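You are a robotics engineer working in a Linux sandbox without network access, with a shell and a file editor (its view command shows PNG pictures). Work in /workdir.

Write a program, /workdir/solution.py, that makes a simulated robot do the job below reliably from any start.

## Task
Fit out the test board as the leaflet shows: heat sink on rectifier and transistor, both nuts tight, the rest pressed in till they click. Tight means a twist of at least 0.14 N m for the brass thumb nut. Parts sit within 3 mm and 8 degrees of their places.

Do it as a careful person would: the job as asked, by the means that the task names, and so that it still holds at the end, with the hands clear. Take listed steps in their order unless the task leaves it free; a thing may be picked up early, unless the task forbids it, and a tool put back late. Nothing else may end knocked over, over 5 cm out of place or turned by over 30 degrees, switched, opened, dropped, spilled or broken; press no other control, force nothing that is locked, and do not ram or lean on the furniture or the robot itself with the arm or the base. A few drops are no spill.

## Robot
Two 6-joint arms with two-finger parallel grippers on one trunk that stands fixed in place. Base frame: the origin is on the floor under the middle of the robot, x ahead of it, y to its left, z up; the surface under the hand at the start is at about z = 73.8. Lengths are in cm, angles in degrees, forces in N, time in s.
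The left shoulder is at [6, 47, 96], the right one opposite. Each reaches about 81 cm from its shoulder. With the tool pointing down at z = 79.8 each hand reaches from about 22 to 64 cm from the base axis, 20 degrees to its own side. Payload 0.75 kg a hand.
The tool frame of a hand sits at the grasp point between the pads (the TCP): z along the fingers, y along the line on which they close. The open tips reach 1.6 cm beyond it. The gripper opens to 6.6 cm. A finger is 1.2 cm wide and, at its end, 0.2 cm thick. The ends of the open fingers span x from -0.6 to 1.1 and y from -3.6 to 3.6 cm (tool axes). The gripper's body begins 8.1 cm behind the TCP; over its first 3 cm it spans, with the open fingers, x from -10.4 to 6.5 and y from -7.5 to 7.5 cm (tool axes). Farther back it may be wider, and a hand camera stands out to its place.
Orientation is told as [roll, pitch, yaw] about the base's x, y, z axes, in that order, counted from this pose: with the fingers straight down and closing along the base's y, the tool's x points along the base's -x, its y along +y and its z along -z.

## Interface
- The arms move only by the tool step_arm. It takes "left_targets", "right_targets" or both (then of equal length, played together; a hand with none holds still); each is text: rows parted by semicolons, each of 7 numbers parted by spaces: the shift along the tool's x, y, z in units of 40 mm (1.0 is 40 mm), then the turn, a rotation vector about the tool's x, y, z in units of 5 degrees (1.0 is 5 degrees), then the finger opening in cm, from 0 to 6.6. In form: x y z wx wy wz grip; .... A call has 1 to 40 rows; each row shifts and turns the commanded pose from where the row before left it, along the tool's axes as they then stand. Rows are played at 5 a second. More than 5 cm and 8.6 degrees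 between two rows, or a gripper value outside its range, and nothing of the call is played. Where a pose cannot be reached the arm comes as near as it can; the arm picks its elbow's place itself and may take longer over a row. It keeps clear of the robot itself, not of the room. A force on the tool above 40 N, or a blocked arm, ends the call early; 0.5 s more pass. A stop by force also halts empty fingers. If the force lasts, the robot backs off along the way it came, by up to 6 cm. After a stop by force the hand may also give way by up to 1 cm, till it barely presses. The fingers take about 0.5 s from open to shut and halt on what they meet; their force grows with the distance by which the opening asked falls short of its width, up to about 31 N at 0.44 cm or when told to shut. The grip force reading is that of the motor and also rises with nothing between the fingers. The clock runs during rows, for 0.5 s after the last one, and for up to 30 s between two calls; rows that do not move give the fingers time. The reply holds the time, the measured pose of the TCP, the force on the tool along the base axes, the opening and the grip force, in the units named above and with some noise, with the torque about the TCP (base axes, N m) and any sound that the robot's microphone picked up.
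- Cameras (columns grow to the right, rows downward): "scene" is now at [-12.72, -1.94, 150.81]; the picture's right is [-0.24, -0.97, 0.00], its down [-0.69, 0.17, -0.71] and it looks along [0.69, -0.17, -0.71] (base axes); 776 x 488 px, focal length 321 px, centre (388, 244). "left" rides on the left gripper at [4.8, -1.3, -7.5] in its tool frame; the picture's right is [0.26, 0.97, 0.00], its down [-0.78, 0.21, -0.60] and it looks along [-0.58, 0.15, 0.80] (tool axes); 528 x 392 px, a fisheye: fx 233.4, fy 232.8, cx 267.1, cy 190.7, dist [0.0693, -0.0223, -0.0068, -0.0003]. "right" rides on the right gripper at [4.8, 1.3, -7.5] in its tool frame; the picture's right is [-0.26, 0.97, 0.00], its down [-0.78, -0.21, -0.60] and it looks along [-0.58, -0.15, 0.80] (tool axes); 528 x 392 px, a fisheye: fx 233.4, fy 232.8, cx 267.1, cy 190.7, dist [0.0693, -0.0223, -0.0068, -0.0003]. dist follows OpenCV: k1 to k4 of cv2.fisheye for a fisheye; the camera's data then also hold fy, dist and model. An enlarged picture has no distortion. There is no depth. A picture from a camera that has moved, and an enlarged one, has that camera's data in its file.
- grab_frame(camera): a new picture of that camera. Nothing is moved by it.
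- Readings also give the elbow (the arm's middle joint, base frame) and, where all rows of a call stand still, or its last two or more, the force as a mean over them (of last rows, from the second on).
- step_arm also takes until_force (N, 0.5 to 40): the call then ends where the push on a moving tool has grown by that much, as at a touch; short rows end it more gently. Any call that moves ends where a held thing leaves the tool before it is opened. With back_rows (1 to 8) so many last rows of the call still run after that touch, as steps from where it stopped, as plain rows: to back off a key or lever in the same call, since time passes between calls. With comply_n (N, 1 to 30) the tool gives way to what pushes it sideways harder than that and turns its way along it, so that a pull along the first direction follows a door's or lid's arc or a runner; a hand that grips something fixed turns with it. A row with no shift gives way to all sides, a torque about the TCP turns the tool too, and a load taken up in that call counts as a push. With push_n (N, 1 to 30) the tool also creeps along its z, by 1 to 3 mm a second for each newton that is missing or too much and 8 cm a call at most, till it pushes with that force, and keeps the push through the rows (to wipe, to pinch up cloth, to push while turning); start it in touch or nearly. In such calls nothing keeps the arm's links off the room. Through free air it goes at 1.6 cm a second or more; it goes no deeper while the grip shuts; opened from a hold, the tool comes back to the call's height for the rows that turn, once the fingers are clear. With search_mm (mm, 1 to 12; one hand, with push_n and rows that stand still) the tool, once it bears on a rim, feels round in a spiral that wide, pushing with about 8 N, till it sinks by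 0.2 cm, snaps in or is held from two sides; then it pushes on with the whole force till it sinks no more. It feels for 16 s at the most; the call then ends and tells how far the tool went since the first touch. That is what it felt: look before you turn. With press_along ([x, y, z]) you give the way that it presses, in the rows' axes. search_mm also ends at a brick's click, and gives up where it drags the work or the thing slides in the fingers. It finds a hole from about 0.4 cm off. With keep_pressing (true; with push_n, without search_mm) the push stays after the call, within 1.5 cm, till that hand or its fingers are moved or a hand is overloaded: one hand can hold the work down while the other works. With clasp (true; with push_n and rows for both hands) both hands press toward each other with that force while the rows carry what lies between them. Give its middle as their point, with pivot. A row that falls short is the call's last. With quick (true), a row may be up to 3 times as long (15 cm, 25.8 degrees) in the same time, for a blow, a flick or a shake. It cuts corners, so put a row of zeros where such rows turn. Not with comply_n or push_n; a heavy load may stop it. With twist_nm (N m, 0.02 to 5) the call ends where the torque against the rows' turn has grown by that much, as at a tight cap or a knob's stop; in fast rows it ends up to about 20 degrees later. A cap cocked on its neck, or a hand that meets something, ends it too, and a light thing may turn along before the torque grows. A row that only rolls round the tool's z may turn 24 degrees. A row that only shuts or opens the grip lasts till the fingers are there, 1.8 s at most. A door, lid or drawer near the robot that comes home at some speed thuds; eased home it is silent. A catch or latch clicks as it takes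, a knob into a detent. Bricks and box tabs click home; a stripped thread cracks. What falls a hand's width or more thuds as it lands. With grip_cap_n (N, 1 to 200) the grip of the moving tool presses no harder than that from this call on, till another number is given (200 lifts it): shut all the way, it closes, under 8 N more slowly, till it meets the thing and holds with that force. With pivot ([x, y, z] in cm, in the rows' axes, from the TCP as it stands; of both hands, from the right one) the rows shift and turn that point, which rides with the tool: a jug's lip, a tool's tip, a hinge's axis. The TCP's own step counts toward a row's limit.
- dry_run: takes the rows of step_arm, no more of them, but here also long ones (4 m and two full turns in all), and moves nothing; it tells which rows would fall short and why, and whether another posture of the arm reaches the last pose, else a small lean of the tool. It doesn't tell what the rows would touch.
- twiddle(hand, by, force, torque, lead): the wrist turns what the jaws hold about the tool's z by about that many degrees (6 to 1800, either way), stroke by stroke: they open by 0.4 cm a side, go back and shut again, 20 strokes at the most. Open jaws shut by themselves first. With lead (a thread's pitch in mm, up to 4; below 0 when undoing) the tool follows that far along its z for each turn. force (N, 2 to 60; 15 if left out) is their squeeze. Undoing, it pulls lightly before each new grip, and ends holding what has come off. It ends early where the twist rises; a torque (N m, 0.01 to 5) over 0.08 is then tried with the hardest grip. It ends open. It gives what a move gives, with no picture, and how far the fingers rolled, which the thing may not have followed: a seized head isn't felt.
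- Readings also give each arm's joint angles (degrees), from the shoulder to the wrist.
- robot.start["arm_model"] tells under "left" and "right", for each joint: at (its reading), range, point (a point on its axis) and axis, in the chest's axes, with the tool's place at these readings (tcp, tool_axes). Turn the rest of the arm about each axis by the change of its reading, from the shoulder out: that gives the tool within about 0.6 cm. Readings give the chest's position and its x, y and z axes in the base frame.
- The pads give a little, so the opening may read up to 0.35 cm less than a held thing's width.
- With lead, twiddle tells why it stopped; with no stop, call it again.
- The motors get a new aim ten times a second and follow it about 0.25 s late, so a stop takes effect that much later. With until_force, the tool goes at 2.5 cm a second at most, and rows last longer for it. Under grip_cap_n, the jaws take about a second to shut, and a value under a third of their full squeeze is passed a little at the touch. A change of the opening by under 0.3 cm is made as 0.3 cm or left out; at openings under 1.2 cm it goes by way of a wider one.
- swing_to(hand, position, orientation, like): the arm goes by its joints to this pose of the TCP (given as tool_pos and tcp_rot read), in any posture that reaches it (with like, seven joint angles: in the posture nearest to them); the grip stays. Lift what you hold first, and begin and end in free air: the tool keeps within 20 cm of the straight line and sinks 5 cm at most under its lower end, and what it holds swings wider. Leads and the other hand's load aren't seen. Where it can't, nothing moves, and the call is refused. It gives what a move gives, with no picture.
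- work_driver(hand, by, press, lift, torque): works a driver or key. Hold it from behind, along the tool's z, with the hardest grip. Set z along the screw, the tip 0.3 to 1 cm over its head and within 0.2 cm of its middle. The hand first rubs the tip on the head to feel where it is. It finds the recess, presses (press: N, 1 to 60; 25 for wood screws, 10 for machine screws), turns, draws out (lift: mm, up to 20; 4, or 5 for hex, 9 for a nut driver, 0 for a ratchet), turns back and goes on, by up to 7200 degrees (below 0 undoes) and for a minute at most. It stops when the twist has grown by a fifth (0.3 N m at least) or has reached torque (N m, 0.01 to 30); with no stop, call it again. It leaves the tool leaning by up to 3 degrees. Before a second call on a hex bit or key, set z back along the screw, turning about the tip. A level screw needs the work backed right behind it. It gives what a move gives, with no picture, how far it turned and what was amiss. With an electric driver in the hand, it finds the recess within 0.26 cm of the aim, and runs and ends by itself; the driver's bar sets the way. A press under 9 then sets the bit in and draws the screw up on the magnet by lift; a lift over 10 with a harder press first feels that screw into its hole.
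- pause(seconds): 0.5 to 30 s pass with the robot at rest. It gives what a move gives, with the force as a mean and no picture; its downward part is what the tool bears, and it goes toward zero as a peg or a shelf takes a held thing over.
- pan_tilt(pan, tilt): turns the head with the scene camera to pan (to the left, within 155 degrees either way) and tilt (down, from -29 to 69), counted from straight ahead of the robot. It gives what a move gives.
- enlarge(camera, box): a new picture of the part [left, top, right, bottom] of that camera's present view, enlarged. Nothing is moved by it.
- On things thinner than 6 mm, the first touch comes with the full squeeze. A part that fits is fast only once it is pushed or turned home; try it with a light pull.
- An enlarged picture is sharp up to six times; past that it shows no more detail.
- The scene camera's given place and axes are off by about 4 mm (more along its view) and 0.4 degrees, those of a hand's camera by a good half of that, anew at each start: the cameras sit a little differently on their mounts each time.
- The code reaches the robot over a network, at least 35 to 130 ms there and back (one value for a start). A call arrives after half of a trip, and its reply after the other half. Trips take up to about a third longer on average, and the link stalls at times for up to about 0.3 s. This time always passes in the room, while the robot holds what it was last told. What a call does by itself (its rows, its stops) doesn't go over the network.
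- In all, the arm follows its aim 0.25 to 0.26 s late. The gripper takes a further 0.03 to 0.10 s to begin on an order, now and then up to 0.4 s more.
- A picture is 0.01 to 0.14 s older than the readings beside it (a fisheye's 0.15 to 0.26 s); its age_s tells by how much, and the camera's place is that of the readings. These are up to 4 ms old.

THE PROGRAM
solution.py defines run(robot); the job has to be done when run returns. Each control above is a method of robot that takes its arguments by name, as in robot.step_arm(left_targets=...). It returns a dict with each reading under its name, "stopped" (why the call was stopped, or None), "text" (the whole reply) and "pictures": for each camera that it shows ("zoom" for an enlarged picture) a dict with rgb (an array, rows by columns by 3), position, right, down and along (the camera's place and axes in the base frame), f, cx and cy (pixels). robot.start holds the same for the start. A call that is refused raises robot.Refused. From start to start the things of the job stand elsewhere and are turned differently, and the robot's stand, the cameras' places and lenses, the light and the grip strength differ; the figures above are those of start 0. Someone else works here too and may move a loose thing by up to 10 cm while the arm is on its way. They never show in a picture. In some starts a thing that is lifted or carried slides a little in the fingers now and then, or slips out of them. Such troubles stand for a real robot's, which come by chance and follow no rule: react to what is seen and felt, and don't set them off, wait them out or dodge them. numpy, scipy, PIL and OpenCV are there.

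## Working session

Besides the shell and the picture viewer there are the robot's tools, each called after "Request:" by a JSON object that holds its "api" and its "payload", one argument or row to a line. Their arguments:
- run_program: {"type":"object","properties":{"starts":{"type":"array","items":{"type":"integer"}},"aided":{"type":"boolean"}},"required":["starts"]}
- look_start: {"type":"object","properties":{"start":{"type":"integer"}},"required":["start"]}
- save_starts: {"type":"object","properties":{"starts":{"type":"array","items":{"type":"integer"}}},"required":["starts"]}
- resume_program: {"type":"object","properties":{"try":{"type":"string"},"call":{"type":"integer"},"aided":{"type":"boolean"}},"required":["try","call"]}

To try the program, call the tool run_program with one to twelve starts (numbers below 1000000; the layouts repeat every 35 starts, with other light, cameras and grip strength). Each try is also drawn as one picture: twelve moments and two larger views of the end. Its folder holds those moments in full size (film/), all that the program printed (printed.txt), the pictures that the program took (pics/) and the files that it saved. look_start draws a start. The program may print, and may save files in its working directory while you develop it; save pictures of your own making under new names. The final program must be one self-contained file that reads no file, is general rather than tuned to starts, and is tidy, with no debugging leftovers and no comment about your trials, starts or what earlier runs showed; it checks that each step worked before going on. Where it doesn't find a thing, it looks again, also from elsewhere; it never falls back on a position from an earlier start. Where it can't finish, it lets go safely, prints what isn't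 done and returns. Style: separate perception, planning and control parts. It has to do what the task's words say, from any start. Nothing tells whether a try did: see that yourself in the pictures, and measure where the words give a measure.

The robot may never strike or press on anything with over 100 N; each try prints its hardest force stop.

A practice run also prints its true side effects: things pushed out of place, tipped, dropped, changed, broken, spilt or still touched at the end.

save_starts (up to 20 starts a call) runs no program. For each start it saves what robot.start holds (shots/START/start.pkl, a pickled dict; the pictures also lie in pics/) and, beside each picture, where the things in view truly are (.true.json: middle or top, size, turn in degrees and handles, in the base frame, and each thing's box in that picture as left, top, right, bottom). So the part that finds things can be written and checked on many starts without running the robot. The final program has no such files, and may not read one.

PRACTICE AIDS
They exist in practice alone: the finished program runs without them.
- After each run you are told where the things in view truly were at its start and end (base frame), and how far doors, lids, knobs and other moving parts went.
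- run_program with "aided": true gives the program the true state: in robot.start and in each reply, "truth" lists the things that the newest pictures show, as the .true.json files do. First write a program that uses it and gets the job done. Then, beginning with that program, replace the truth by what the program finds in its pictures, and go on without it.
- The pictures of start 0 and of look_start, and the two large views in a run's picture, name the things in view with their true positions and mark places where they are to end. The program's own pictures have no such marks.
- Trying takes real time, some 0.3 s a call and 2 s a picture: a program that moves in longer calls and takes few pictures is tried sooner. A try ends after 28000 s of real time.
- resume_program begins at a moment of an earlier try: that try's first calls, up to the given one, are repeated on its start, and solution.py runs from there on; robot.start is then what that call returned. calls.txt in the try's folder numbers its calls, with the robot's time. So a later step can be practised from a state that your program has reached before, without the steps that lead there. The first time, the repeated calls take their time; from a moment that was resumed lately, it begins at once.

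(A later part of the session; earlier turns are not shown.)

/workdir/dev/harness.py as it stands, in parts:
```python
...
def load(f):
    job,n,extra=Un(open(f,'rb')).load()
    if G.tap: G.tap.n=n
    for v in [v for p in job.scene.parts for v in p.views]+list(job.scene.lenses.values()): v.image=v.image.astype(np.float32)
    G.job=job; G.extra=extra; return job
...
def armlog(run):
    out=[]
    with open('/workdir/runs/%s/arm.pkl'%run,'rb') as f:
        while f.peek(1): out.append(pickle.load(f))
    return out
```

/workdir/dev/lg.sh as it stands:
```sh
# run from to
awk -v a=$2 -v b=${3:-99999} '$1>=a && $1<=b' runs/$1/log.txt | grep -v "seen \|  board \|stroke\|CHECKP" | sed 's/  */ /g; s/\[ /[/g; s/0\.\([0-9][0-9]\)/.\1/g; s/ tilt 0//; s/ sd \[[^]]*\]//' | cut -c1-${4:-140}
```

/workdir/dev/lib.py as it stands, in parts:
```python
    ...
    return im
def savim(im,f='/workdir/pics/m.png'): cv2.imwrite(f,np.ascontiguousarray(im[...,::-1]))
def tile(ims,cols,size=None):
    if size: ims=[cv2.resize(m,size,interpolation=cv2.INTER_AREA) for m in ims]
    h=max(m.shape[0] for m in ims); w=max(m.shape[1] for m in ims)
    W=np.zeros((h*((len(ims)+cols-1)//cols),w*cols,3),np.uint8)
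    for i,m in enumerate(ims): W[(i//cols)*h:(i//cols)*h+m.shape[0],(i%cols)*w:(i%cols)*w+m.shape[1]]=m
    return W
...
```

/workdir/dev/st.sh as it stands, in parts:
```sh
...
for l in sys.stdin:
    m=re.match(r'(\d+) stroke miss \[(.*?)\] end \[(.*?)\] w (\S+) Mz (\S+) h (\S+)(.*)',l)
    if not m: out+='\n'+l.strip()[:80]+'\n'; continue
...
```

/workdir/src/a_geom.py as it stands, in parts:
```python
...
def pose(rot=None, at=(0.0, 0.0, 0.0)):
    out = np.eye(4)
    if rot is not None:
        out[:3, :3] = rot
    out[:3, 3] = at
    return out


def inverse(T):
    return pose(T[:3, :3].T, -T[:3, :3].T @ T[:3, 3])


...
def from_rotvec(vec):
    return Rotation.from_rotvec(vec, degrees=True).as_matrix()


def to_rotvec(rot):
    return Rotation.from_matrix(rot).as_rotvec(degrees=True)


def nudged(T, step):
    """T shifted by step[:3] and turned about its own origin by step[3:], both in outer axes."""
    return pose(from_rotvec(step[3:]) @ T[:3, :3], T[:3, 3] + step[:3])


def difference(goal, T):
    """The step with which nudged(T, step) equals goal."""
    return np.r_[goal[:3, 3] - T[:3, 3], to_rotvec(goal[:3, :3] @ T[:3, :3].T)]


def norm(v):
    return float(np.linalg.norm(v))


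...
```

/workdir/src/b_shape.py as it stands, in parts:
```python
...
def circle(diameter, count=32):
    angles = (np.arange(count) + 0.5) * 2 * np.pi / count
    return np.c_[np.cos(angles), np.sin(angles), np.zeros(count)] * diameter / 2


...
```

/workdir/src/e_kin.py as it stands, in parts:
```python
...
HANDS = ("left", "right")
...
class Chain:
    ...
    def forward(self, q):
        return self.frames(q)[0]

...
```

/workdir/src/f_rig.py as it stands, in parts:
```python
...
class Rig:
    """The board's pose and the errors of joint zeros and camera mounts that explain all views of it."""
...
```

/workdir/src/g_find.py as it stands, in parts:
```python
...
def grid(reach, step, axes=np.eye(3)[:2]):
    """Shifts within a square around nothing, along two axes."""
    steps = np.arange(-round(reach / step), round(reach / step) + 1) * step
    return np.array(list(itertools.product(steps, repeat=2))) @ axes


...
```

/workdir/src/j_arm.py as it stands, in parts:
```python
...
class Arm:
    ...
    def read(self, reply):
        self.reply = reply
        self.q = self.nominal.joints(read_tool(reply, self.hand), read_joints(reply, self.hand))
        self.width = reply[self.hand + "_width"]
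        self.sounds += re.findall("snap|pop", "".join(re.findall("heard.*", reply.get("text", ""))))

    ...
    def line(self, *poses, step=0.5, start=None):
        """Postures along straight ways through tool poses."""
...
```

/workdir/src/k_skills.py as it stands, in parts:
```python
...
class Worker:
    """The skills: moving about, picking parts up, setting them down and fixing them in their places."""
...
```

```bash
cd /workdir && cat > dev/t2.py <<'EOF'
exec(open('/workdir/dev/lib.py').read())
import sys
run,a,b=sys.argv[1],int(sys.argv[2]),int(sys.argv[3])
np.set_printoptions(precision=1 if len(sys.argv)>4 else 2)
rig=Rig(pickle.load(open('/workdir/shots/0/start.pkl','rb')))
for r in armlog(run):
    if a<=r['n']<=b:
        ch=rig.nominal[r['hand']]
        goal=r['path'][0][-1] if r['path'] else r['cmd'][-1]
        print(r['n'],r['by'][:6],r['hand'][0],len(r['cmd']),'q',r['q'].round(0),'q-goal',r['q']-goal,'q-cmd',r['q']-r['cmd'][-1],'d',difference(ch.forward(r['q']),ch.forward(goal))[:3],'b',r['bias'][:3],'F',np.round(r['F']))
EOF
bash dev/lg.sh 040_start7 455 475 200; python3 dev/t2.py 040_start7 460 472 | sed 's/  */ /g; s/\[ /[/g; s/0\.\([0-9][0-9]\)/.\1/g;s/\.00//g'; cat src/e_kin.py
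```

```text
455 examine grey capacitor merit .74 sup .93 sure 1.0 [.18 -.10 -.11] 
455 flat .93.3 False true [-16.90 -42.20 -2.46] yaw 155 tilt 90
455 plan grey capacitor right stage cost 3.8 w 3.6 lean 0 0 room 15 20
457 examine grey capacitor merit .86 sup .97 sure 0.2 [-.03 -.01 .04] 
457 flat .97.6 False true [-16.90 -42.20 -2.46] yaw 155 tilt 90
459 arrive [.13 .01 -.06] [.07 -.28 -.17]
460 width 3.5 3.6
462 in hand [.04 .01 .04 -.03 -.54 .18] sup .79 len 13.5
463 put down [.13 .07 -.06]
467 examine grey capacitor merit .65 sup .80 sure 0.2 [-.01 .06 .04] 
467 flat .80.7 False true [-18.10 -1.50 -2.16] yaw -180 tilt 90
467 plan grey capacitor left final cost 2.3 w 3.6 lean 45 45 room 17 28
470 examine grey capacitor merit .68 sup .97 sure 1.0 [-.01 .07 .01] 
470 flat .97.9 False true [-18.10 -1.50 -2.16] yaw -180 tilt 90
471 arrive [-.45 .41 -.14] [-.03 .22 -.02]
471 MISHAP the fingers didn't get down around the grey capacitor ['advance', 'bring', 'pick']
460 set_fi r 3 q [39 17 138 1 23 -27] q-goal [-.11 .88 .26 .61 .02 -.62] q-cmd [-.11 .88 .26 .61 .02 -.62] d [-.43 -.31 -.50] b [.01 .04 .05] F [ - ]
461 follow r 20 q [68 48 7 1 6 -23] q-goal [.31 .16 -.08 -.11 -.21 .27] q-cmd [.29 1.48 .47 -.11 -.21 .20] d [-.21 .16 -.10] b [ .01 .02] F [3 7 -3]
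463 bear_d r 15 q [68 5 69 1 59 -24] q-goal [-.15 -.19 .14 .16 -.35 -.33] q-cmd [.40 .32 .92 .19 -.37 .10] d [.13 .06 .11] b [.16 -.11 .10] F [-1 -2 1]
464 relax r 2 q [68 5 69 1 59 -24] q-goal [.21 1.45 .61 .14 -.23 .08] q-cmd [.21 1.45 .61 .14 -.23 .08] d [-.51 -.63 -1.66] b [.16 -.11 .10] F [4 8 -3]
465 set_fi r 3 q [68 5 69 1 59 -24] q-goal [.23 1.43 .61 .04 -.02 .06] q-cmd [.23 1.43 .61 .04 -.02 .06] d [-.53 -.69 -1.64] b [.16 -.11 .10] F [1 2 -2]
466 follow r 9 q [68 47 69 1 62 -24] q-goal [- -.07 .07 .08 .10 ] q-cmd [.20 1.35 .58 -.01 -.07 .12] d [-.04 -.04 .03] b [.15 -.10 .09] F [ 2 -1]
468 follow r 27 q [7 -22 114 1 85 5] q-goal [-.14 .09 -.38 -.10 -.08 -.32] q-cmd [-.14 .47 .16 -.08 -.01 -.32] d [.19 -.07 .17] b [ - ] F [1 1 2]
469 follow l 32 q [55 31 12 119 25 -139] q-goal [.21 -.06 2.10 4.26 1.49 -3.84] q-cmd [.21 .95 2.44 4.13 1.28 -3.84] d [-.80 .58 -.38] b [ - ] F [1 -1 -2]
471 follow l 11 q [55 35 119 124 26 -146] q-goal [.15 -.23 1.26 1.70 .56 -1.67] q-cmd [.15 .84 2.90 4.13 1.47 -4.07] d [-.45 .41 -.15] b [.43 -.41 .27] F [-1 1 -3]
472 follow l 36 q [3 -24 117 4 87 7] q-goal [-2.61 -1.40 2.03 .42 -.19 -2.68] q-cmd [-2.61 -1 2.57 .43 -.12 -2.68] d [-.77 1 -.48] b [ - ] F [-1  -]

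# =============================================================================================
# Models: arm kinematics
# =============================================================================================

HANDS = ("left", "right")
TOOL_DOWN = np.diag([-1.0, 1.0, -1.0])


def tool_pose(position, roll_pitch_yaw):
    return pose(Rotation.from_euler("xyz", roll_pitch_yaw, degrees=True).as_matrix() @ TOOL_DOWN, position)


class Chain:
    """One arm: waist, shoulder, elbow, forearm roll, wrist pitch and wrist roll.

    Joint angles are counted as they are read; zeros holds what the true angles have more.
    """

    def __init__(self, model, chest):
        self.zeros = np.zeros(6)
        points = np.array(model["point"])
        self.shoulder = points[1] + chest
        self.sense = model["axis"][0][2]
        self.upper = norm(points[3] - points[1])
        self.fore = norm(points[5] - points[3])
        self.hand = norm(np.array(model["tcp"]) - points[5])
        elbow = points[3] - points[1]
        azimuth = math.radians(self.sense * model["at"][0])
        outward = elbow[0] * math.cos(azimuth) + elbow[1] * math.sin(azimuth)
        self.crank = math.degrees(math.atan2(outward, elbow[2])) - model["at"][1]
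        self.low, self.high = np.delete(np.array(model["range"], float), 2, axis=0).T
        self.low[2:5], self.high[3] = (self.crank + 4.0, -150.0, 8.0), 150.0

    def frames(self, q):
        """Tool pose, and a point and the axis of each joint."""
        s, q = self.sense, q + self.zeros
        waist = turn("z", s * q[0])
        elbow = self.shoulder + self.upper * (waist @ turn("y", q[1] + self.crank))[:, 2]
        fore = waist @ turn("y", q[1] + q[2])
        wrist = elbow + self.fore * fore[:, 2]
        rolled = fore @ turn("z", s * q[3])
        rot = rolled @ turn("y", q[4]) @ turn("z", s * q[5])
        points = np.array([self.shoulder, self.shoulder, elbow, wrist, wrist, wrist])
        axes = np.array([s * UP, waist[:, 1], waist[:, 1], s * fore[:, 2], rolled[:, 1], s * rot[:, 2]])
        return pose(rot, wrist + self.hand * rot[:, 2]), points, axes

    def forward(self, q):
        return self.frames(q)[0]

    def jacobian(self, q, point=None):
        """Shift (cm) of a point on the tool and turn (degrees) per degree of each joint."""
        T, points, axes = self.frames(q)
        point = T[:3, 3] if point is None else point
        return np.vstack([np.radians(np.cross(axes, point - points)).T, axes.T])

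    def posture(self, T):
        """Joint angles for tool poses, with the wrist bent down and whatever the limits; nan if too far."""
        x, y, z = np.moveaxis(T[..., :3, 3] - self.hand * T[..., :3, 2] - self.shoulder, -1, 0)
        bend = (x * x + y * y + z * z - self.upper ** 2 - self.fore ** 2) / (2 * self.upper * self.fore)
        bend = np.arccos(np.where(np.abs(bend) < 1, bend, np.nan))
        upper = np.arctan2(np.hypot(x, y), z) - np.arctan2(self.fore * np.sin(bend),
                                                           self.upper + self.fore * np.cos(bend))
        azimuth = np.arctan2(y, x)
        ca, sa, cf, sf = (f(angle)[..., None] for angle in (azimuth, upper + bend) for f in (np.cos, np.sin))
        outward = ca * T[..., 0, :3] + sa * T[..., 1, :3]
        sideways = ca * T[..., 1, :3] - sa * T[..., 0, :3]
        under, ahead = cf * outward - sf * T[..., 2, :3], sf * outward + cf * T[..., 2, :3]
        s, crank = self.sense, math.radians(self.crank)
        q = np.stack([s * azimuth, upper - crank, bend + crank, s * np.arctan2(sideways[..., 2], under[..., 2]),
                      np.arccos(np.clip(ahead[..., 2], -1, 1)), s * np.arctan2(ahead[..., 1], -ahead[..., 0])], -1)
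        return wrapped(np.degrees(q) - self.zeros)

    def room(self, q):
        """Degrees from the nearest joint limit; far below zero where there is no posture."""
        return np.nan_to_num(np.minimum(q - self.low, self.high - q).min(-1), nan=-99.0)

    def solve(self, T, room=0.0):
        """Joint angles at least so far within the limits; None if there are none."""
        q = self.posture(T)
        return q if self.room(q) >= room else None

    def eased(self, q):
        """A posture short of the shoulder's limit with the fingertips where q has them and the tool turned a little."""
        excess, goal = q[1] + 0.4 - self.high[1], self.forward(q)
        weights = np.array([50.0, 50.0, 50.0, 1.0, 1.0, 1.0])
        for count in range(3 * (excess > 0)):
            q = q - np.eye(6)[1] * excess * (count == 0)
            T = self.forward(q)
            miss = np.r_[apply(goal, TIP) - apply(T, TIP), difference(goal, T)[3:]]
            rows = self.jacobian(q, apply(T, TIP)) * weights[:, None] * (np.arange(6) != 1)
            q = q + np.linalg.lstsq(rows, miss * weights, rcond=None)[0]
        return q

    def joints(self, T, rounded):
        """Joint angles from a reading of the tool's pose and the coarser readings of the joints."""
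        weights = 1 / np.array([0.01, 0.01, 0.01, 0.04, 0.04, 0.04])
        rows = np.vstack([self.jacobian(rounded) * weights[:, None], np.eye(6) / 0.05])
        miss = np.r_[difference(T, self.forward(rounded)) * weights, np.zeros(6)]
        return rounded + np.linalg.lstsq(rows, miss, rcond=None)[0]

    def torques(self, q, force, twist=0.0):
        """What the joints must give (N m) for the fingertips to push down with a force and twist clockwise."""
        rows = self.jacobian(q, apply(self.forward(q), TIP))
        return -np.degrees(rows[2]) * force / 100 - rows[5] * twist

    def weight(self, q):
        """Torque (N m) of the arm's own weight about each joint."""
        T, points, axes = self.frames(q)
        elbow, wrist = points[2], points[3]
        masses = ((0.79, 2, 0.3 * self.shoulder + 0.7 * elbow), (0.73, 3, 0.38 * elbow + 0.62 * wrist),
                  (0.12, 5, wrist + 4.7 * T[:3, 2]), (0.6, 6, wrist + 10.5 * T[:3, 2] - 2.4 * T[:3, 0]))
        torque = np.zeros(6)
        for mass, joints, centre in masses:
            lever = centre - points[:joints]
            torque[:joints] += 0.0981 * mass * (axes[:joints, 1] * lever[:, 0] - axes[:joints, 0] * lever[:, 1])
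        return torque
```

```bash
cd /workdir && cat > dev/t3.py <<'EOF'
exec(open('/workdir/dev/lib.py').read())
import sys
rig=Rig(pickle.load(open('/workdir/shots/0/start.pkl','rb')))
for run in sys.argv[1:]:
  for h in HANDS:
    out=[]
    for r in armlog(run):
        if r['hand']!=h or r['by']!='follow' or not r['path']: continue
        ch=rig.nominal[h]; goal=r['path'][0][-1]
        if norm(ch.forward(goal)[:3,3]-Worker.PARKING[h][:3,3])<4:
            d=difference(ch.forward(r['q']),ch.forward(goal))-r['bias']
            out.append('%d:%.1f/%.1f'%(r['n'],norm(d[:3]),norm(d[3:])))
    print(run[4:],h,' '.join(out))
EOF
python3 dev/t3.py 040_start{0,1,3,5,7,10}; grep -h "<step_arm>" runs/040_start7/log.txt | grep -v heard | cut -c1-300 | head -20
```

```text
start0 left 22:0.2/0.4 77:0.2/0.3 101:0.3/0.4 127:0.2/0.2 148:0.2/0.3 172:0.4/0.6 178:0.3/0.3 207:0.2/0.5 294:1.1/0.3 594:1.1/0.6 740:1.0/0.7
start0 right 38:0.1/0.2 58:0.1/0.5 477:1.6/0.6 554:1.4/0.6 689:41.6/124.0 692:45.3/130.9 699:45.9/152.2 704:0.1/0.3 736:0.2/0.9
start1 left 22:0.1/0.3 67:0.1/0.3 102:0.2/0.6 125:0.4/0.2 131:0.4/0.4 159:0.4/0.5 175:0.4/0.6 304:1.0/0.8 598:0.7/0.7
start1 right 38:0.1/0.5 83:0.2/0.5 198:0.2/0.2 422:0.1/0.2 454:0.3/0.5 492:0.1/0.2 522:0.1/0.5 540:0.1/0.4
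start3 left 24:0.2/0.4 76:0.1/0.5 98:0.1/0.4 120:0.2/0.5 141:0.2/0.5 161:0.2/0.4 235:0.2/0.7 327:0.7/1.0 404:1.0/0.8 553:1.0/1.0 588:1.0/0.8 627:1.2/1.1 675:1.3/1.1 770:1.4/0.9 855:1.5/1.1 904:1.5/1.7 951:1.7/1.4 958:1.7/1.3 1005:1.7/1.3 1020:1.8/1.4 1063:1.5/1.0
start3 right 35:0.2/0.4 57:0.2/0.6 569:0.2/0.5 606:0.2/0.5 644:0.2/0.6 690:0.2/1.0 812:0.2/0.6 865:0.3/0.6 1001:0.3/0.8 1015:0.2/0.7 1030:0.2/0.7 1078:0.2/0.9
start5 left 24:0.2/0.1 67:0.2/0.4 88:0.3/0.5 109:0.2/0.5 130:0.2/0.3 134:0.1/0.2 199:0.4/0.4 372:0.4/0.4 527:0.5/0.4 600:0.4/0.5 645:0.4/0.5 678:0.4/0.5
start5 right 40:0.3/0.3 49:0.2/0.3 92:0.2/0.3 153:0.1/0.4 276:0.7/0.4 323:0.8/0.5 456:0.8/0.4 484:0.6/0.5 548:0.1/0.3 577:0.3/0.2 622:0.1/0.5 658:0.2/0.5 668:0.3/0.6 688:0.1/0.5
start7 left 22:0.4/0.6 63:0.2/0.4 86:0.2/0.1 108:0.2/0.3 130:0.3/0.3 152:0.4/0.5 195:0.3/0.5 244:0.7/0.5 360:1.2/0.7 379:1.3/0.6 422:1.3/0.6 472:1.4/0.5 499:1.2/0.6 524:1.3/0.7 549:1.3/0.6
start7 right 36:0.2/0.3 375:0.3/0.6 468:0.3/0.4 495:0.2/0.3 520:0.2/0.3 545:0.4/0.5 571:0.3/0.4
start10 left 22:0.1/0.3 68:0.2/0.6 129:0.2/0.6 224:0.2/0.4 373:0.3/0.4 543:0.5/0.4 789:0.6/0.6 805:0.6/0.5 828:0.3/0.5 900:0.1/0.3
start10 right 38:0.1/0.3 64:0.2/0.4 85:0.3/0.4 107:0.2/0.5 111:0.3/0.6 149:0.3/0.3 269:0.1/0.6 337:0.4/0.6 493:0.5/0.6 656:0.3/0.3 723:0.5/0.6 735:0.5/0.4 762:0.5/0.7 792:0.5/0.5 808:0.5/0.7 880:0.7/1.0
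```

```bash
cd /workdir && cat > dev/t4.py <<'EOF'
exec(open('/workdir/dev/lib.py').read())
import sys
import matplotlib; matplotlib.use('Agg'); import matplotlib.pyplot as plt
rig=Rig(pickle.load(open('/workdir/shots/0/start.pkl','rb')))
fig,ax=plt.subplots(4,2,figsize=(16,11))
for i,(run,h) in enumerate([('040_start7','left'),('040_start3','left'),('040_start0','right'),('040_start0','left')]):
    X=[];D=[]
    for r in armlog(run):
        if r['hand']!=h or r['by']!='follow' or not r['path']: continue
        ch=rig.nominal[h]; goal=r['path'][0][-1]
        X.append(r['n']); D.append(difference(ch.forward(r['q']),ch.forward(goal))-r['bias'])
    D=np.array(D)
    for k in (0,1):
        ax[i,k].plot(X,np.clip(D[:,3*k:3*k+3],-2,2),'.-',lw=.5); ax[i,k].set_title(run+h); ax[i,k].grid()
plt.tight_layout(); plt.savefig('pics/m.png',dpi=80)
EOF
python3 dev/t4.py
```

```text
Traceback (most recent call last):
  File "/workdir/dev/t4.py", line 3, in <module>
    import matplotlib; matplotlib.use('Agg'); import matplotlib.pyplot as plt
    ^^^^^^^^^^^^^^^^^
ModuleNotFoundError: No module named 'matplotlib'
```

```bash
cd /workdir && cat >> dev/lib.py <<'EOF'
def plot(X,Y,title='',size=(700,260),lim=None):
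    X=np.array(X,float); Y=np.array(Y,float).reshape(len(X),-1); im=np.full((size[1],size[0],3),255,np.uint8)
    lo,hi=lim or (np.nanmin(Y),np.nanmax(Y))
    px=lambda x:(x-X.min())/(np.ptp(X)+1e-9)*(size[0]-50)+45; py=lambda y:size[1]-20-(np.clip(y,lo,hi)-lo)/(hi-lo)*(size[1]-35)
    for y in np.linspace(lo,hi,5): cv2.line(im,(45,int(py(y))),(size[0],int(py(y))),(210,210,210)); cv2.putText(im,'%.2f'%y,(0,int(py(y))+4),0,.4,(0,0,0))
    for x in np.linspace(X.min(),X.max(),9)[:-1]: cv2.putText(im,'%.0f'%x,(int(px(x)),size[1]-4),0,.4,(0,0,0))
    for y,c in zip(Y.T,[(220,0,0),(0,160,0),(0,0,230),(200,150,0),(160,0,200),(0,170,170)]):
        p=np.int32(np.c_[px(X),py(y)]); cv2.polylines(im,[p],False,c,1,cv2.LINE_AA)
        for u in p: cv2.circle(im,tuple(map(int,u)),2,c,-1)
    cv2.putText(im,title,(50,12),0,.45,(0,0,0)); return im
EOF
cat > dev/t4.py <<'EOF'
exec(open('/workdir/dev/lib.py').read())
rig=Rig(pickle.load(open('/workdir/shots/0/start.pkl','rb'))); ims=[]
for i,(run,h) in enumerate([('040_start7','left'),('040_start3','left'),('040_start0','right'),('040_start0','left')]):
    X=[];D=[]
    for r in armlog(run):
        if r['hand']!=h or r['by']!='follow' or not r['path']: continue
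        ch=rig.nominal[h]; goal=r['path'][0][-1]
        X.append(r['n']); D.append(difference(ch.forward(r['q']),ch.forward(goal))-r['bias'])
    D=np.array(D); m=np.array(X)<680; X=np.array(X)[m]; D=D[m]
    ims+=[plot(X,D[:,3*k:3*k+3],run+h,lim=(-1.5,1.5)) for k in (0,1)]
savim(tile(ims,2))
EOF
python3 dev/t4.py
```

```text
(no output)
```

View /workdir/pics/m.png

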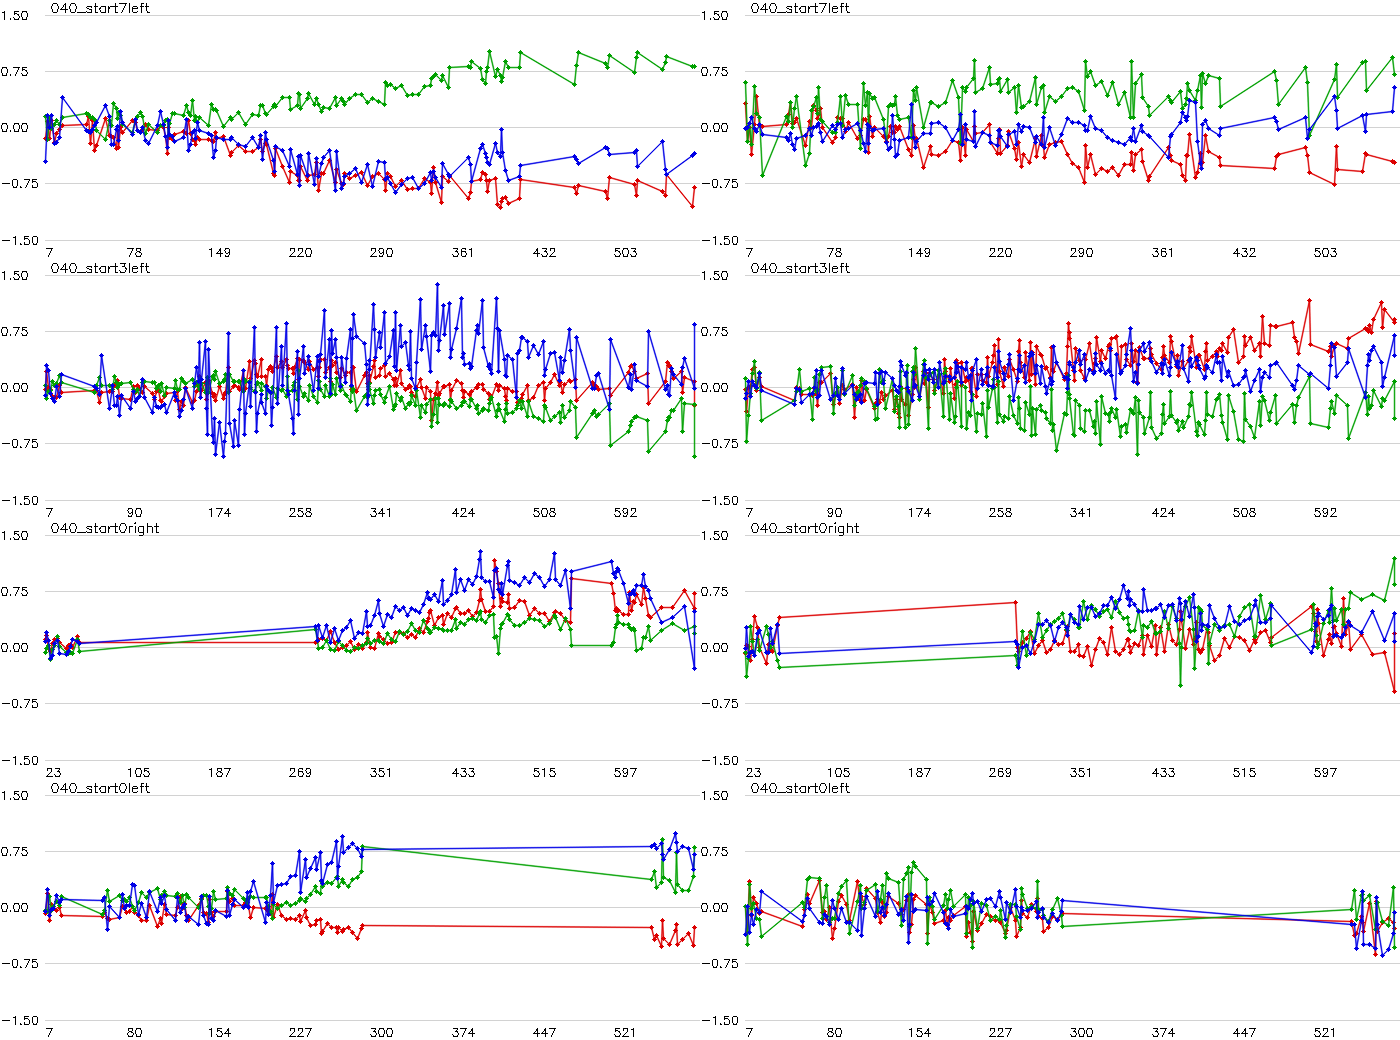

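```bash
cd /workdir && ls runs/040_start7 | grep -v "^cp" | head -20; sed -n 200,203p runs/040_start7/calls.txt | cut -c1-600; cat src/a_geom.py | sed -n 1,95p
```

```text
arm.pkl
calls.txt
film
film.png
log.txt
ov
pics
printed.txt
solution.py
200 516.8 s step_arm
201 518.2 s step_arm
202 526.9 s step_arm
203 528.5 s step_arm
"""Fits out the test board: finds the parts, plans grasps and regrasps, and builds it step by step.

Lengths are in cm and angles in degrees unless a name says otherwise; poses are 4x4 matrices.
"""
import copy
import itertools
import math
import re

import cv2
import numpy as np
from scipy.spatial import ConvexHull
from scipy.spatial.transform import Rotation

# =============================================================================================
# Geometry
# =============================================================================================

UP = np.array([0.0, 0.0, 1.0])


def turn(axis, angle):
    """Rotation matrix about 'x', 'y' or 'z'."""
    c, s = math.cos(math.radians(angle)), math.sin(math.radians(angle))
    if axis == "x":
        return np.array([[1, 0, 0], [0, c, -s], [0, s, c]])
    if axis == "y":
        return np.array([[c, 0, s], [0, 1, 0], [-s, 0, c]])
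    return np.array([[c, -s, 0], [s, c, 0], [0, 0, 1]])


def pose(rot=None, at=(0.0, 0.0, 0.0)):
    out = np.eye(4)
    if rot is not None:
        out[:3, :3] = rot
    out[:3, 3] = at
    return out


def inverse(T):
    return pose(T[:3, :3].T, -T[:3, :3].T @ T[:3, 3])


def apply(T, points):
    return np.asarray(points, float) @ T[:3, :3].T + T[:3, 3]


def apply_each(poses, points):
    """The same points under each of many poses."""
    return points @ poses[..., :3, :3].swapaxes(-1, -2) + poses[..., None, :3, 3]


def shifted(T, by):
    return pose(T[:3, :3], T[:3, 3] + by)


def from_rotvec(vec):
    return Rotation.from_rotvec(vec, degrees=True).as_matrix()


def to_rotvec(rot):
    return Rotation.from_matrix(rot).as_rotvec(degrees=True)


def nudged(T, step):
    """T shifted by step[:3] and turned about its own origin by step[3:], both in outer axes."""
    return pose(from_rotvec(step[3:]) @ T[:3, :3], T[:3, 3] + step[:3])


def difference(goal, T):
    """The step with which nudged(T, step) equals goal."""
    return np.r_[goal[:3, 3] - T[:3, 3], to_rotvec(goal[:3, :3] @ T[:3, :3].T)]


def norm(v):
    return float(np.linalg.norm(v))


def unit(v):
    v = np.asarray(v, float)
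    return v / np.maximum(np.linalg.norm(v, axis=-1, keepdims=True), 1e-9)


def angle_between(a, b):
    return math.degrees(math.acos(np.clip(unit(a) @ unit(b), -1, 1)))


def wrapped(angle):
    return (angle + 180.0) % 360.0 - 180.0
```

```bash
cd /workdir && cat > dev/t5.py <<'EOF'
exec(open('/workdir/dev/lib.py').read())
rig=Rig(pickle.load(open('/workdir/shots/0/start.pkl','rb')))
def rows_of(run,h):
    ch=rig.nominal[h]; last=None; out=[]
    for r in armlog(run):
        if r['hand']!=h or r['n']>680: continue
        aims=[ch.forward(q) for q in r['cmd']]
        if last is None: last=aims[0]; first=last
        rows=[]
        for aim in aims:
            start,step=last,difference(aim,last); count=1+int(max(norm(step[:3])/4.6,norm(step[3:])/8.2))
            for i in range(count):
                b=nudged(start,step*(i+1)/count); rel=inverse(last)@b; rows.append(np.r_[rel[:3,3]/4,to_rotvec(rel[:3,:3])/5]); last=b
        d=None
        if r['by']=='follow' and r['path']: d=difference(ch.forward(r['q']),ch.forward(r['path'][0][-1]))-r['bias']
        out.append((np.array(rows),last,d,r['by']))
    return first,out
def dead(a,b):
    return lambda R,by: R*(~((np.linalg.norm(R[:,:3],axis=1)*4<a)&(np.linalg.norm(R[:,3:],axis=1)*5<b)))[:,None]
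def deadc(a): return lambda R,by: R*(np.abs(R)>=a)
H={'none':lambda R,by:R,'r3':lambda R,by:R.round(3),'r4':lambda R,by:R.round(4),'r2':lambda R,by:R.round(2),'t3':lambda R,by:np.trunc(R*1e3)/1e3,
 'd.01':dead(.01,.1),'d.03':dead(.03,.1),'d.05':dead(.05,.3),'c.001':deadc(.001),'c.003':deadc(.003),'c.01':deadc(.01)}
for run,h in [('040_start7','left'),('040_start3','left'),('040_start0','right'),('040_start0','left')]:
    first,calls=rows_of(run,h); res={}
    for name,f in H.items():
        T=first.copy(); E=[]
        for R,last,d,by in calls:
            R=f(R,by); M=Rotation.from_rotvec(R[:,3:]*5,degrees=True).as_matrix()
            for r,m in zip(R,M): T=T@pose(m,r[:3]*4)
            if d is not None: E.append(d-difference(T,last))
        E=np.array(E); res[name]='%.2f/%.2f'%(np.sqrt((E[:,:3]**2).sum(1).mean()),np.sqrt((E[:,3:]**2).sum(1).mean()))
    print(run,h,res)
EOF
OMP_NUM_THREADS=1 python3 dev/t5.py
```

```text
040_start7 left {'none': '0.86/0.61', 'r3': '0.81/0.71', 'r4': '0.87/0.61', 'r2': '2.19/3.40', 't3': '1.16/0.53', 'd.01': '0.86/0.61', 'd.03': '0.86/0.61', 'd.05': '0.86/0.60', 'c.001': '0.82/0.46', 'c.003': '1.77/0.83', 'c.01': '3.46/2.58'}
040_start3 left {'none': '0.57/0.62', 'r3': '0.64/0.65', 'r4': '0.57/0.62', 'r2': '1.76/2.88', 't3': '0.65/0.50', 'd.01': '0.57/0.62', 'd.03': '0.57/0.62', 'd.05': '0.57/0.63', 'c.001': '0.64/0.54', 'c.003': '1.23/0.99', 'c.01': '3.57/2.97'}
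040_start0 right {'none': '0.86/0.60', 'r3': '0.94/0.51', 'r4': '0.85/0.61', 'r2': '1.96/4.44', 't3': '1.05/0.83', 'd.01': '0.86/0.60', 'd.03': '0.85/0.60', 'd.05': '0.86/0.61', 'c.001': '0.66/0.63', 'c.003': '1.37/1.11', 'c.01': '2.65/1.67'}
040_start0 left {'none': '0.56/0.39', 'r3': '0.59/0.45', 'r4': '0.55/0.39', 'r2': '1.37/0.99', 't3': '0.54/0.43', 'd.01': '0.56/0.39', 'd.03': '0.54/0.41', 'd.05': '0.55/0.45', 'c.001': '0.55/0.43', 'c.003': '0.59/0.59', 'c.01': '2.69/1.64'}
```

```bash
cd /workdir && cat > dev/al.sh <<'EOF'
python3 dev/t2.py $@ | sed 's/  */ /g; s/\[ /[/g; s/0\.\([0-9][0-9]\)/.\1/g; s/\. / /g; s/\.\]/]/g'
EOF
bash dev/lg.sh 040_start0 675 705 200; bash dev/al.sh 040_start0 680 704; python3 - <<'EOF'
exec(open('/workdir/dev/lib.py').read())
for r in armlog('040_start0'):
    if r['n'] in (684,685,686,687,688): print(r['n'],r['q0'].round(0)); print(r['cmd'].round(0).astype(int)[::2].tolist())
EOF
```

```text
680 examine transformer merit .56 sup .89 sure 9.0 [-.17 .09 -.11] 
680 flat .89.6 False true [-4.40 -8.30 -1.76] yaw 130 tilt 0
680 plan transformer right final cost 2.5 w 2.4 lean 30 30 room 11 6
681 <step_arm> right hand out of reach, approached as far as the arm can: row 1 (row 1: joint 2 at its end (1 is at the shoulder); short by 0.4 cm and 0.0 degrees)
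682 examine transformer merit .54 sup .85 sure 9.0 [-.35 -.35 -.14] 
682 flat .83 tilt 3.5 False true [-4.40 -8.30 -1.76] yaw 130
682 plan transformer right final cost 2.5 w 2.4 lean 30 30 room 10 6
683 <step_arm> right hand out of reach, approached as far as the arm can: row 6 (row 6: joint 6 at its end (1 is at the shoulder); short by 0.3 cm and 8.0 degrees)
684 <step_arm> right hand out of reach, approached as far as the arm can: row 3 (row 3: joint 2 at its end (1 is at the shoulder); short by 0.8 cm and 7.0 degrees)
685 examine transformer merit .62 sup .88 sure 9.0 [.05 -.24 -.06] 
685 flat .88.3 False true [-4.40 -8.30 -1.76] yaw 130 tilt 0
686 <step_arm> right hand out of reach, approached as far as the arm can: row 2 (row 2: joint 6 at its end (1 is at the shoulder); short by 0.1 cm and 4.0 degrees)
688 arrive [2.20 -3.29 1.10] [-14.98 -3.26 5.15]
688 MISHAP the fingers didn't get down around the transformer ['advance', 'bring', 'pick']
689 <step_arm> right hand out of reach, approached as far as the arm can: row 14 (row 14: the arm is stretched; short by 2.2 cm and 4.0 degrees)
691 <step_arm> right hand out of reach, approached as far as the arm can: row 15 (row 15: joint 6 at its end (1 is at the shoulder); short by 2.3 cm and 7.0 degrees)
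698 survey: missing ['transformer', 'blue can', 'relay', 'control card']
699 <step_arm> stopped in row 5 (right hand): the force on the tool passed its limit at 57 N (the readings are from after the stop); the commanded pose is now the measured one stops so far: 1, the har
699 MISHAP the right arm stopped: stopped in row 5 (right hand): the force on the tool passed its limit at 57 N (the readings are from after the stop); the commanded pose is now the measured one ['adv
700 <step_arm> stops so far: 1, the hardest at 57 N
701 <step_arm> stops so far: 1, the hardest at 57 N
702 <swing_to> stops so far: 1, the hardest at 57 N
703 <step_arm> stops so far: 1, the hardest at 57 N
704 <step_arm> stops so far: 1, the hardest at 57 N
681 follow r 30 q [37.00 69.00 16.00 -1.00 96.00 -143.00] q-goal [-1.92 29.41 -73.90 -.44 73.86 -141.82] q-cmd [-1.98 3.71 -73.70 -.17 74.36 -142.10] d [4.00 .45 5.15] b [-.08 -.02 -.05] F [-6.00 -4.00 1.00]
684 follow r 30 q [41.00 68.00 17.00 -9.00 98.00 -166.00] q-goal [1.69 28.81 -75.42 -9.85 77.14 -164.88] q-cmd [1.69 3.07 -75.14 -9.93 77.51 -164.86] d [3.75 1.06 6.68] b [-.05 -.03 -.05] F [1.00 2.00 .00]
688 follow r 93 q [31.00 45.00 79.00 17.00 42.00 -73.00] q-goal [-7.89 3.13 -12.99 15.54 24.47 -7.79] q-cmd [-7.89 4.37 -12.55 15.53 24.70 -7.79] d [2.32 -3.19 1.24] b [-.00 -.00 -.00] F [-6.00 -3.00 1.00]
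689 follow r 24 q [28.00 64.00 15.00 1.00 99.00 -96.00] q-goal [19.64 85.82 -98.52 2.64 9.02 -104.06] q-cmd [19.64 86.21 -97.99 2.65 9.09 -104.06] d [29.15 25.37 -15.47] b [-.00 .00 -.00] F [4.00 2.00 -1.00]
692 follow r 23 q [6.00 33.00 101.00 5.00 45.00 -172.00] q-goal [52.06 55.09 -13.44 6.43 -44.82 -18.59] q-cmd [52.06 55.49 -12.90 6.44 -44.75 -18.59] d [-2.90 35.63 -27.75] b [-.00 -.00 .00] F [.00 2.00 1.00]
699 follow r 36 q [56.00 36.00 102.00 6.00 38.00 -156.00] q-goal [47.91 58.22 -12.25 7.30 -51.22 -164.48] q-cmd [47.91 58.62 -11.71 7.31 -51.15 -164.48] d [-.04 34.29 -3.49] b [.00 -.00 .00] F [-1.00 -1.00 -1.00]
700 set_fi r 3 q [56.00 36.00 102.00 6.00 38.00 -156.00] q-goal [.02 -.00 .02 -.09 -.05 -.01] q-cmd [.02 -.00 .02 -.09 -.05 -.01] d [.00 -.01 -.01] b [.00 -.00 .00] F [-1.00 .00 -1.00]
701 follow r 11 q [56.00 3.00 101.00 5.00 43.00 -156.00] q-goal [-.01 -1.07 -.20 .03 -.21 -.48] q-cmd [-.01 -.03 .17 -.04 -.24 -.48] d [.30 .44 .91] b [.00 -.00 .00] F [1.00 2.00 -.00]
704 follow r 33 q [8.00 -22.00 114.00 -1.00 9.00 9.00] q-goal [-.05 -.29 .08 -.11 -.03 .12] q-cmd [-.05 .10 .62 -.10 .04 .12] d [-.06 -.07 .08] b [.00 .00 .00] F [-1.00 -1.00 -.00]
684 [  37.00   69.00   16.00   -1.00   96.00 -143.00]
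[[37, 66, 18, 0, 95, -142], [38, 65, 19, 0, 93, -140], [38, 64, 22, 0, 90, -133], [38, 62, 27, 0, 85, -123], [38, 59, 34, 0, 78, -109], [38, 56, 43, 0, 69, -93], [38, 53, 52, 0, 60, -76], [39, 49, 61, 0, 51, -58], [39, 45, 70, 0, 42, -42], [39, 42, 78, 0, 34, -27], [39, 40, 85, 1, 27, -15], [39, 38, 89, 1, 23, -6], [39, 37, 92, 1, 20, -2], [39, 39, 92, 1, 20, -1], [39, 39, 92, 1, 20, -1]]
688 [  41.00   68.00   17.00   -9.00   98.00 -166.00]
[[40, 65, 18, -9, 97, -164], [40, 64, 20, -8, 96, -160], [40, 63, 22, -7, 95, -157], [39, 62, 24, -5, 93, -153], [39, 61, 26, -4, 92, -149], [39, 60, 29, -3, 90, -146], [38, 59, 31, -2, 89, -142], [38, 58, 33, -1, 87, -139], [38, 57, 35, 0, 86, -135], [37, 56, 38, 1, 84, -132], [37, 55, 40, 2, 82, -129], [37, 54, 42, 3, 80, -125], [37, 54, 44, 4, 79, -122], [36, 53, 46, 5, 77, -119], [36, 52, 49, 6, 75, -116], [36, 51, 51, 7, 73, -113], [35, 50, 53, 8, 71, -109], [35, 49, 55, 8, 69, -106], [35, 48, 57, 9, 67, -103], [35, 47, 59, 10, 65, -100], [35, 47, 61, 11, 62, -97], [35, 46, 63, 12, 60, -94], [35, 45, 65, 12, 58, -91], [34, 44, 67, 13, 56, -88], [34, 44, 69, 14, 54, -84], [34, 43, 71, 14, 52, -81], [34, 42, 73, 15, 50, -78], [34, 42, 74, 15, 47, -75], [35, 41, 76, 16, 45, -71], [35, 41, 78, 16, 43, -68], [35, 40, 79, 16, 41, -64], [35, 40, 81, 17, 39, -60], [36, 39, 82, 17, 37, -57], [36, 39, 83, 16, 35, -53], [36, 39, 85, 16, 33, -48], [36, 38, 86, 15, 31, -44], [37, 38, 87, 14, 29, -39], [37, 38, 88, 13, 27, -34], [37, 38, 89, 12, 25, -29], [38, 37, 90, 10, 24, -23], [38, 37, 91, 7, 22, -16], [39, 37, 92, 4, 21, -9], [39, 37, 92, 1, 20, -2], [39, 40, 91, 1, 19, -2], [39, 41, 91, 1, 17, -3], [39, 42, 91, 1, 17, -3], [39, 41, 92, 1, 17, -2]]
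```

```bash
cd /workdir && bash dev/lg.sh 040_start0 78 92 170; bash dev/lg.sh 040_start0 150 192 170 | grep -v "rim\|peck\|flat"; echo; bash dev/lg.sh 040_start1 126 146 170| grep -v "rim\|peck\|flat"; ls runs/040_start0/ov | grep -A3 -B3 "^017"; ls runs/040_start1/ov | grep  "^01[23]"
```

```text
78 in place? rectifier 0 [.95 .69 .79 .81 .84] [-.06 .07 -.02 1.79 -.05 -.00] true [.00 -.00 .04] yaw 0
80 examine transistor merit .68 sup .91 sure 1.0 [-.00 -.01 -.07] [np.float64(.24)]
80 flat .92 tilt 1.4 False true [-5.00 26.60 -1.76] yaw -159
80 plan transistor left final cost 3.1 w 3.6 lean 40 40 room 26 6
82 examine transistor merit .78 sup .98 sure 1.0 [-.05 -.00 .01] 
82 flat .98.8 False true [-5.00 26.60 -1.76] yaw -159 tilt 0
83 arrive [-.00 .08 .01] [.17 -.39 -.13]
84 width 3.47 3.6
87 in hand [-.05 -.04 -.01 .02 -.53 -.13] sup .93 len 11.9
89 in hand [-.02 .01 .91 .12 25.22 -.35] sup .94 len 8.9
90 on board transistor [-.01 -.01 .04 .07 .04 .03] sup .94 len 9.0 true [-.20 -.10 1.04] yaw -90
90 MISHAP a pose is out of reach ['advance', 'bring', 'lay', 'feel_way_in', 'touch_rim', 'lower', 'line']
92 in hand [.02 -.00 -.03 .01 .12 -.05] sup .94 len 9.0
151 examine nut merit .80 sup .97 sure 9.0 [-.08 .06 .05] 
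151 plan nut left final cost 1.7 w 2.1 lean 20 20 room 11 14
154 examine nut merit .82 sup .98 sure 9.0 [.05 -.12 -.01] 
157 arrive [.24 -.14 .35] [-.20 .25 .35]
158 width 1.95 2.1
160 in hand [.07 -.03 -.07 .03 .11 -.05] sup .97 len 4.7
162 in hand [.07 -.02 -.06 .03 .10 -.04] sup .95 len 4.7
163 on board nut [-.00 .01 .05 .02 .03 .05] sup .95 len 4.7
173 nut height .5622133144238326 .53
175 examine nut merit .81 sup .94 sure 9.0 [-.10 .02 .05] 
175 plan nut left final cost 3.8 w 2.1 lean 35 35 room 25 6
177 examine nut merit .01 sup .09 sure 9.0 [1.33 -.17 .11] 
185 survey: missing []
187 examine nut merit .82 sup .94 sure 9.0 [-.10 .04 .06] 
187 plan nut left final cost 3.8 w 2.1 lean 35 35 room 9 6
189 examine nut merit .85 sup .97 sure 9.0 [.28 -.31 -.03] 
191 arrive [-.05 .05 -.10] [-.01 .04 -.08]
192 width 1.94 2.1

126 in place? heat sink 0 [.89] [.11 .00 -.01 .42 .64 .72] true [.00 -.10 -.01] yaw -90
128 examine nut merit .82 sup .96 sure 9.0 [-.03 .05 .08] 
128 plan nut left final cost 1.7 w 2.1 lean 20 20 room 15 10
130 examine nut merit .01 sup .08 sure 9.0 [1.57 .86 -.14] 
132 in place? heat sink 0 [.93] [.11 .18 -.14 1.05 .93 1.29] true [.00 -.10 -.01] yaw -90
138 survey: missing []
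140 examine nut merit .82 sup .96 sure 9.0 [-.02 .02 .09] 
140 plan nut left final cost 1.7 w 2.1 lean 20 20 room 18 10
143 examine nut merit .82 sup .98 sure 9.0 [.08 .08 -.02] 
144 arrive [.10 .00 .06] [-.06 -.10 .31]
145 width 1.95 2.1
0160_28.jpg
0162_29.jpg
0163_30.jpg
0175_31.jpg
0177_32.jpg
0187_33.jpg
0189_34.jpg
0194_35.jpg
0128_20.jpg
0130_21.jpg
```

```bash
cd /workdir && grep "ratchet\|stroke\|flutes\|MISHAP\|nut height\|<step" runs/040_start1/log.txt | awk '$1>=300' | sed 's/  */ /g; s/\[ /[/g; s/0\.\([0-9][0-9]\)/.\1/g; s/stroke miss//; s/\(\.[0-9][0-9][0-9]\)[0-9]*/\1/g' | cut -c1-130
```

```text
301  [-.03 .05 .02] end [.02 .11 .00 .25] w 1.95 Mz .09 h .091 
305 nut height .110 .080
305 ratchet right 81.562 lean 42
311  [.05 -.01 .06] end [.11 .05 .17 -.42] w 1.92 Mz .09 h .530 
318  [.03 .04 .37] end [.05 .06 .02 -.21] w 1.95 Mz .12 h .512 
322  [-.02 .13 -.03] end [.18 .06 .15 -.09] w 1.95 Mz .23 h .494 
328  [.06 .04 .16] end [.11 .05 .29 -.21] w 1.92 Mz .16 h .476 
332  [.11 -.06 .15] end [.07 .06 .26 -.10] w 1.92 Mz .14 h .458 
336  [.14 -.15 -.00] end [-.02 .05 .10 .16] w 1.92 Mz .09 h .439 
340  [.12 -.10 .07] end [.01 .06 .18 .09] w 1.92 Mz .12 h .421 
344  [.04 -.16 -.16] end [-.09 .06 .03 .07] w 1.92 Mz .11 h .403 
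349  [-.02 -.07 -.22] end [.02 .09 -.10 .27] w 1.95 Mz .15 h .385 
353  [.01 -.09 .02] end [-.06 .08 .15 .12] w 1.92 Mz .06 h .367 
358  [.04 -.15 -.09] end [-.05 .06 -.07 .32] w 1.92 Mz .12 h .349 
362  [.01 -.03 .01] end [.06 .05 .14 .31] w 1.92 Mz .08 h .331 
367  [-.04 -.10 -.21] end [-.04 .06 -.09 .26] w 1.92 Mz .15 h .313 
374  [-.13 -.14 -.63] end [-.13 .05 -.44 .64] w 1.92 Mz .18 h .294 
381  [.12 -.05 -.38] end [-.19 .06 -.44 .11] w 1.92 Mz .14 h .276 
385  [.09 -.16 .13] end [-.01 .05 .23 .17] w 1.92 Mz 0.1 h .258 
390  [.09 .11 .21] end [.20 .05 .33 .24] w 1.92 Mz .11 h .240 
397  [-.08 -.13 -.53] end [-.24 .05 -.40 .06] w 1.92 Mz .12 h .222 
402  [.02 -.00 .07] end [.12 .06 .17 -.14] w 1.92 Mz .08 h .204 
408  [-.15 -.02 -.07] end [-.00 .07 .06 .12] w 1.92 Mz 0.1 h .186 
415  [.01 .04 -.48] end [-.15 .05 -.33 .28] w 1.92 Mz .17 h .168 
418 <step_arm> stopped in row 3 (right hand): the held thing left the tool; the commanded pose is now the measured one stopped in 
418 MISHAP the right arm stopped: stopped in row 3 (right hand): the held thing left the tool; the commanded pose is now the measu
429 ratchet right 81.562 lean 42
436  [.12 -.01 .07] end [.16 .13 .41 .37] w 1.92 Mz .11 h .149 
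442  [.01 -.02 -.15] end [-.06 .12 -.03 .42] w 1.95 Mz .21 h .131 
446  [.12 -.14 -.01] end [-.10 .12 .13 .37] w 1.92 Mz .12 h .113 
451  [-.03 .06 .02] end [.06 .12 .10 .32] w 1.95 Mz .12 h .095 
455 nut height .052 .080
455 ratchet right 81.562 lean 42
462  [.06 -.02 .06] end [.07 .19 .14 .33] w 1.95 Mz .13 h .080 
464 flutes 56.25 -6.3 4.8 
467  [-.10 -.10 -.16] end [-.10 .16 .04 .16] w 1.92 Mz .12 h .068 
469 flutes 56.25 8.7 3.7 
472  [.13 -.05 .10] end [-.02 .19 .16 .34] w 1.95 Mz .24 h .055 
474 flutes 56.25 -9.5 5.1 
477  [.05 .01 .12] end [.02 .18 .19 -.50] w 1.92 Mz .16 h .043 
479 flutes 56.25 -7.6 4.8 
483  [-.15 .09 -.13] end [-.68 .03 -.08 -.84] w 1.68 Mz .15 h .030 
485 flutes 56.25 8.8 3.3 
488 <step_arm> stopped in row 13 (right hand): the held thing left the tool; the commanded pose is now the measured one stopped in
488 MISHAP the right arm stopped: stopped in row 13 (right hand): the held thing left the tool; the commanded pose is now the meas
499 ratchet right 81.562 lean 42
506  [-.18 .01 -.05] end [.00 .02 .12 -1.01] w 1.95 Mz .01 h .018 
508 flutes 56.25 -8.9 5.4 
513  [-.04 .05 -.20] end [-.60 -.08 -.10 -1.08] w 1.71 Mz .07 h .005 
515 flutes 56.25 -1.2 7.2 
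518 <step_arm> stopped in row 13 (right hand): the held thing left the tool; the commanded pose is now the measured one stopped in
518 MISHAP the right arm stopped: stopped in row 13 (right hand): the held thing left the tool; the commanded pose is now the meas
529 ratchet right 81.562 lean 42
536 <step_arm> stopped in row 14 (right hand): the held thing left the tool; the commanded pose is now the measured one stopped in
536 MISHAP the right arm stopped: stopped in row 14 (right hand): the held thing left the tool; the commanded pose is now the meas
547 ratchet left 109.687 lean 30
557  [-.27 -.04 -.29] end [.08 .01 .05 .02] w 1.95 Mz .07 h .080 
559 flutes 56.25 -10.4 3.7 
562  [-.03 -.19 .11] end [.04 .06 .07 -.03] w 1.95 Mz .13 h .068 
564 flutes 56.25 9.1 4.5 
569  [-.08 -.01 .05] end [.04 .09 .04 .43] w 1.95 Mz 0.2 h .055 
571 flutes 56.25 9.3 4.3 
574  [.01 -.07 .24] end [.08 -.04 .19 -.40] w 1.98 Mz .21 h .043 
576 flutes 56.25 5.2 2.7 
582  [-.18 .13 -.20] end [.11 -.09 .25 -.30] w 1.98 Mz .25 h .030 
584 flutes 56.25 -2.3 3.6 
589  [-.06 -.17 -.01] end [.03 .04 -.04 -.54] w 1.98 Mz .24 h .018 
591 flutes 56.25 0.6 2.4 
594  [-.09 -.16 -.04] end [-.01 .18 -.06 -.63] w 1.98 Mz .23 h .005 
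596 flutes 56.25 -1.7 3.2 
597 ratchet right 81.562 lean 42
608  [-.10 -.05 -.30] end [-.18 -.06 -.14 -.32] w 1.92 Mz .24 h -.007 
610 flutes 56.25 -1.9 6.0 
613 <step_arm> stopped in row 14 (right hand): the held thing left the tool; the commanded pose is now the measured one stopped in
613 MISHAP the right arm stopped: stopped in row 14 (right hand): the held thing left the tool; the commanded pose is now the meas
```

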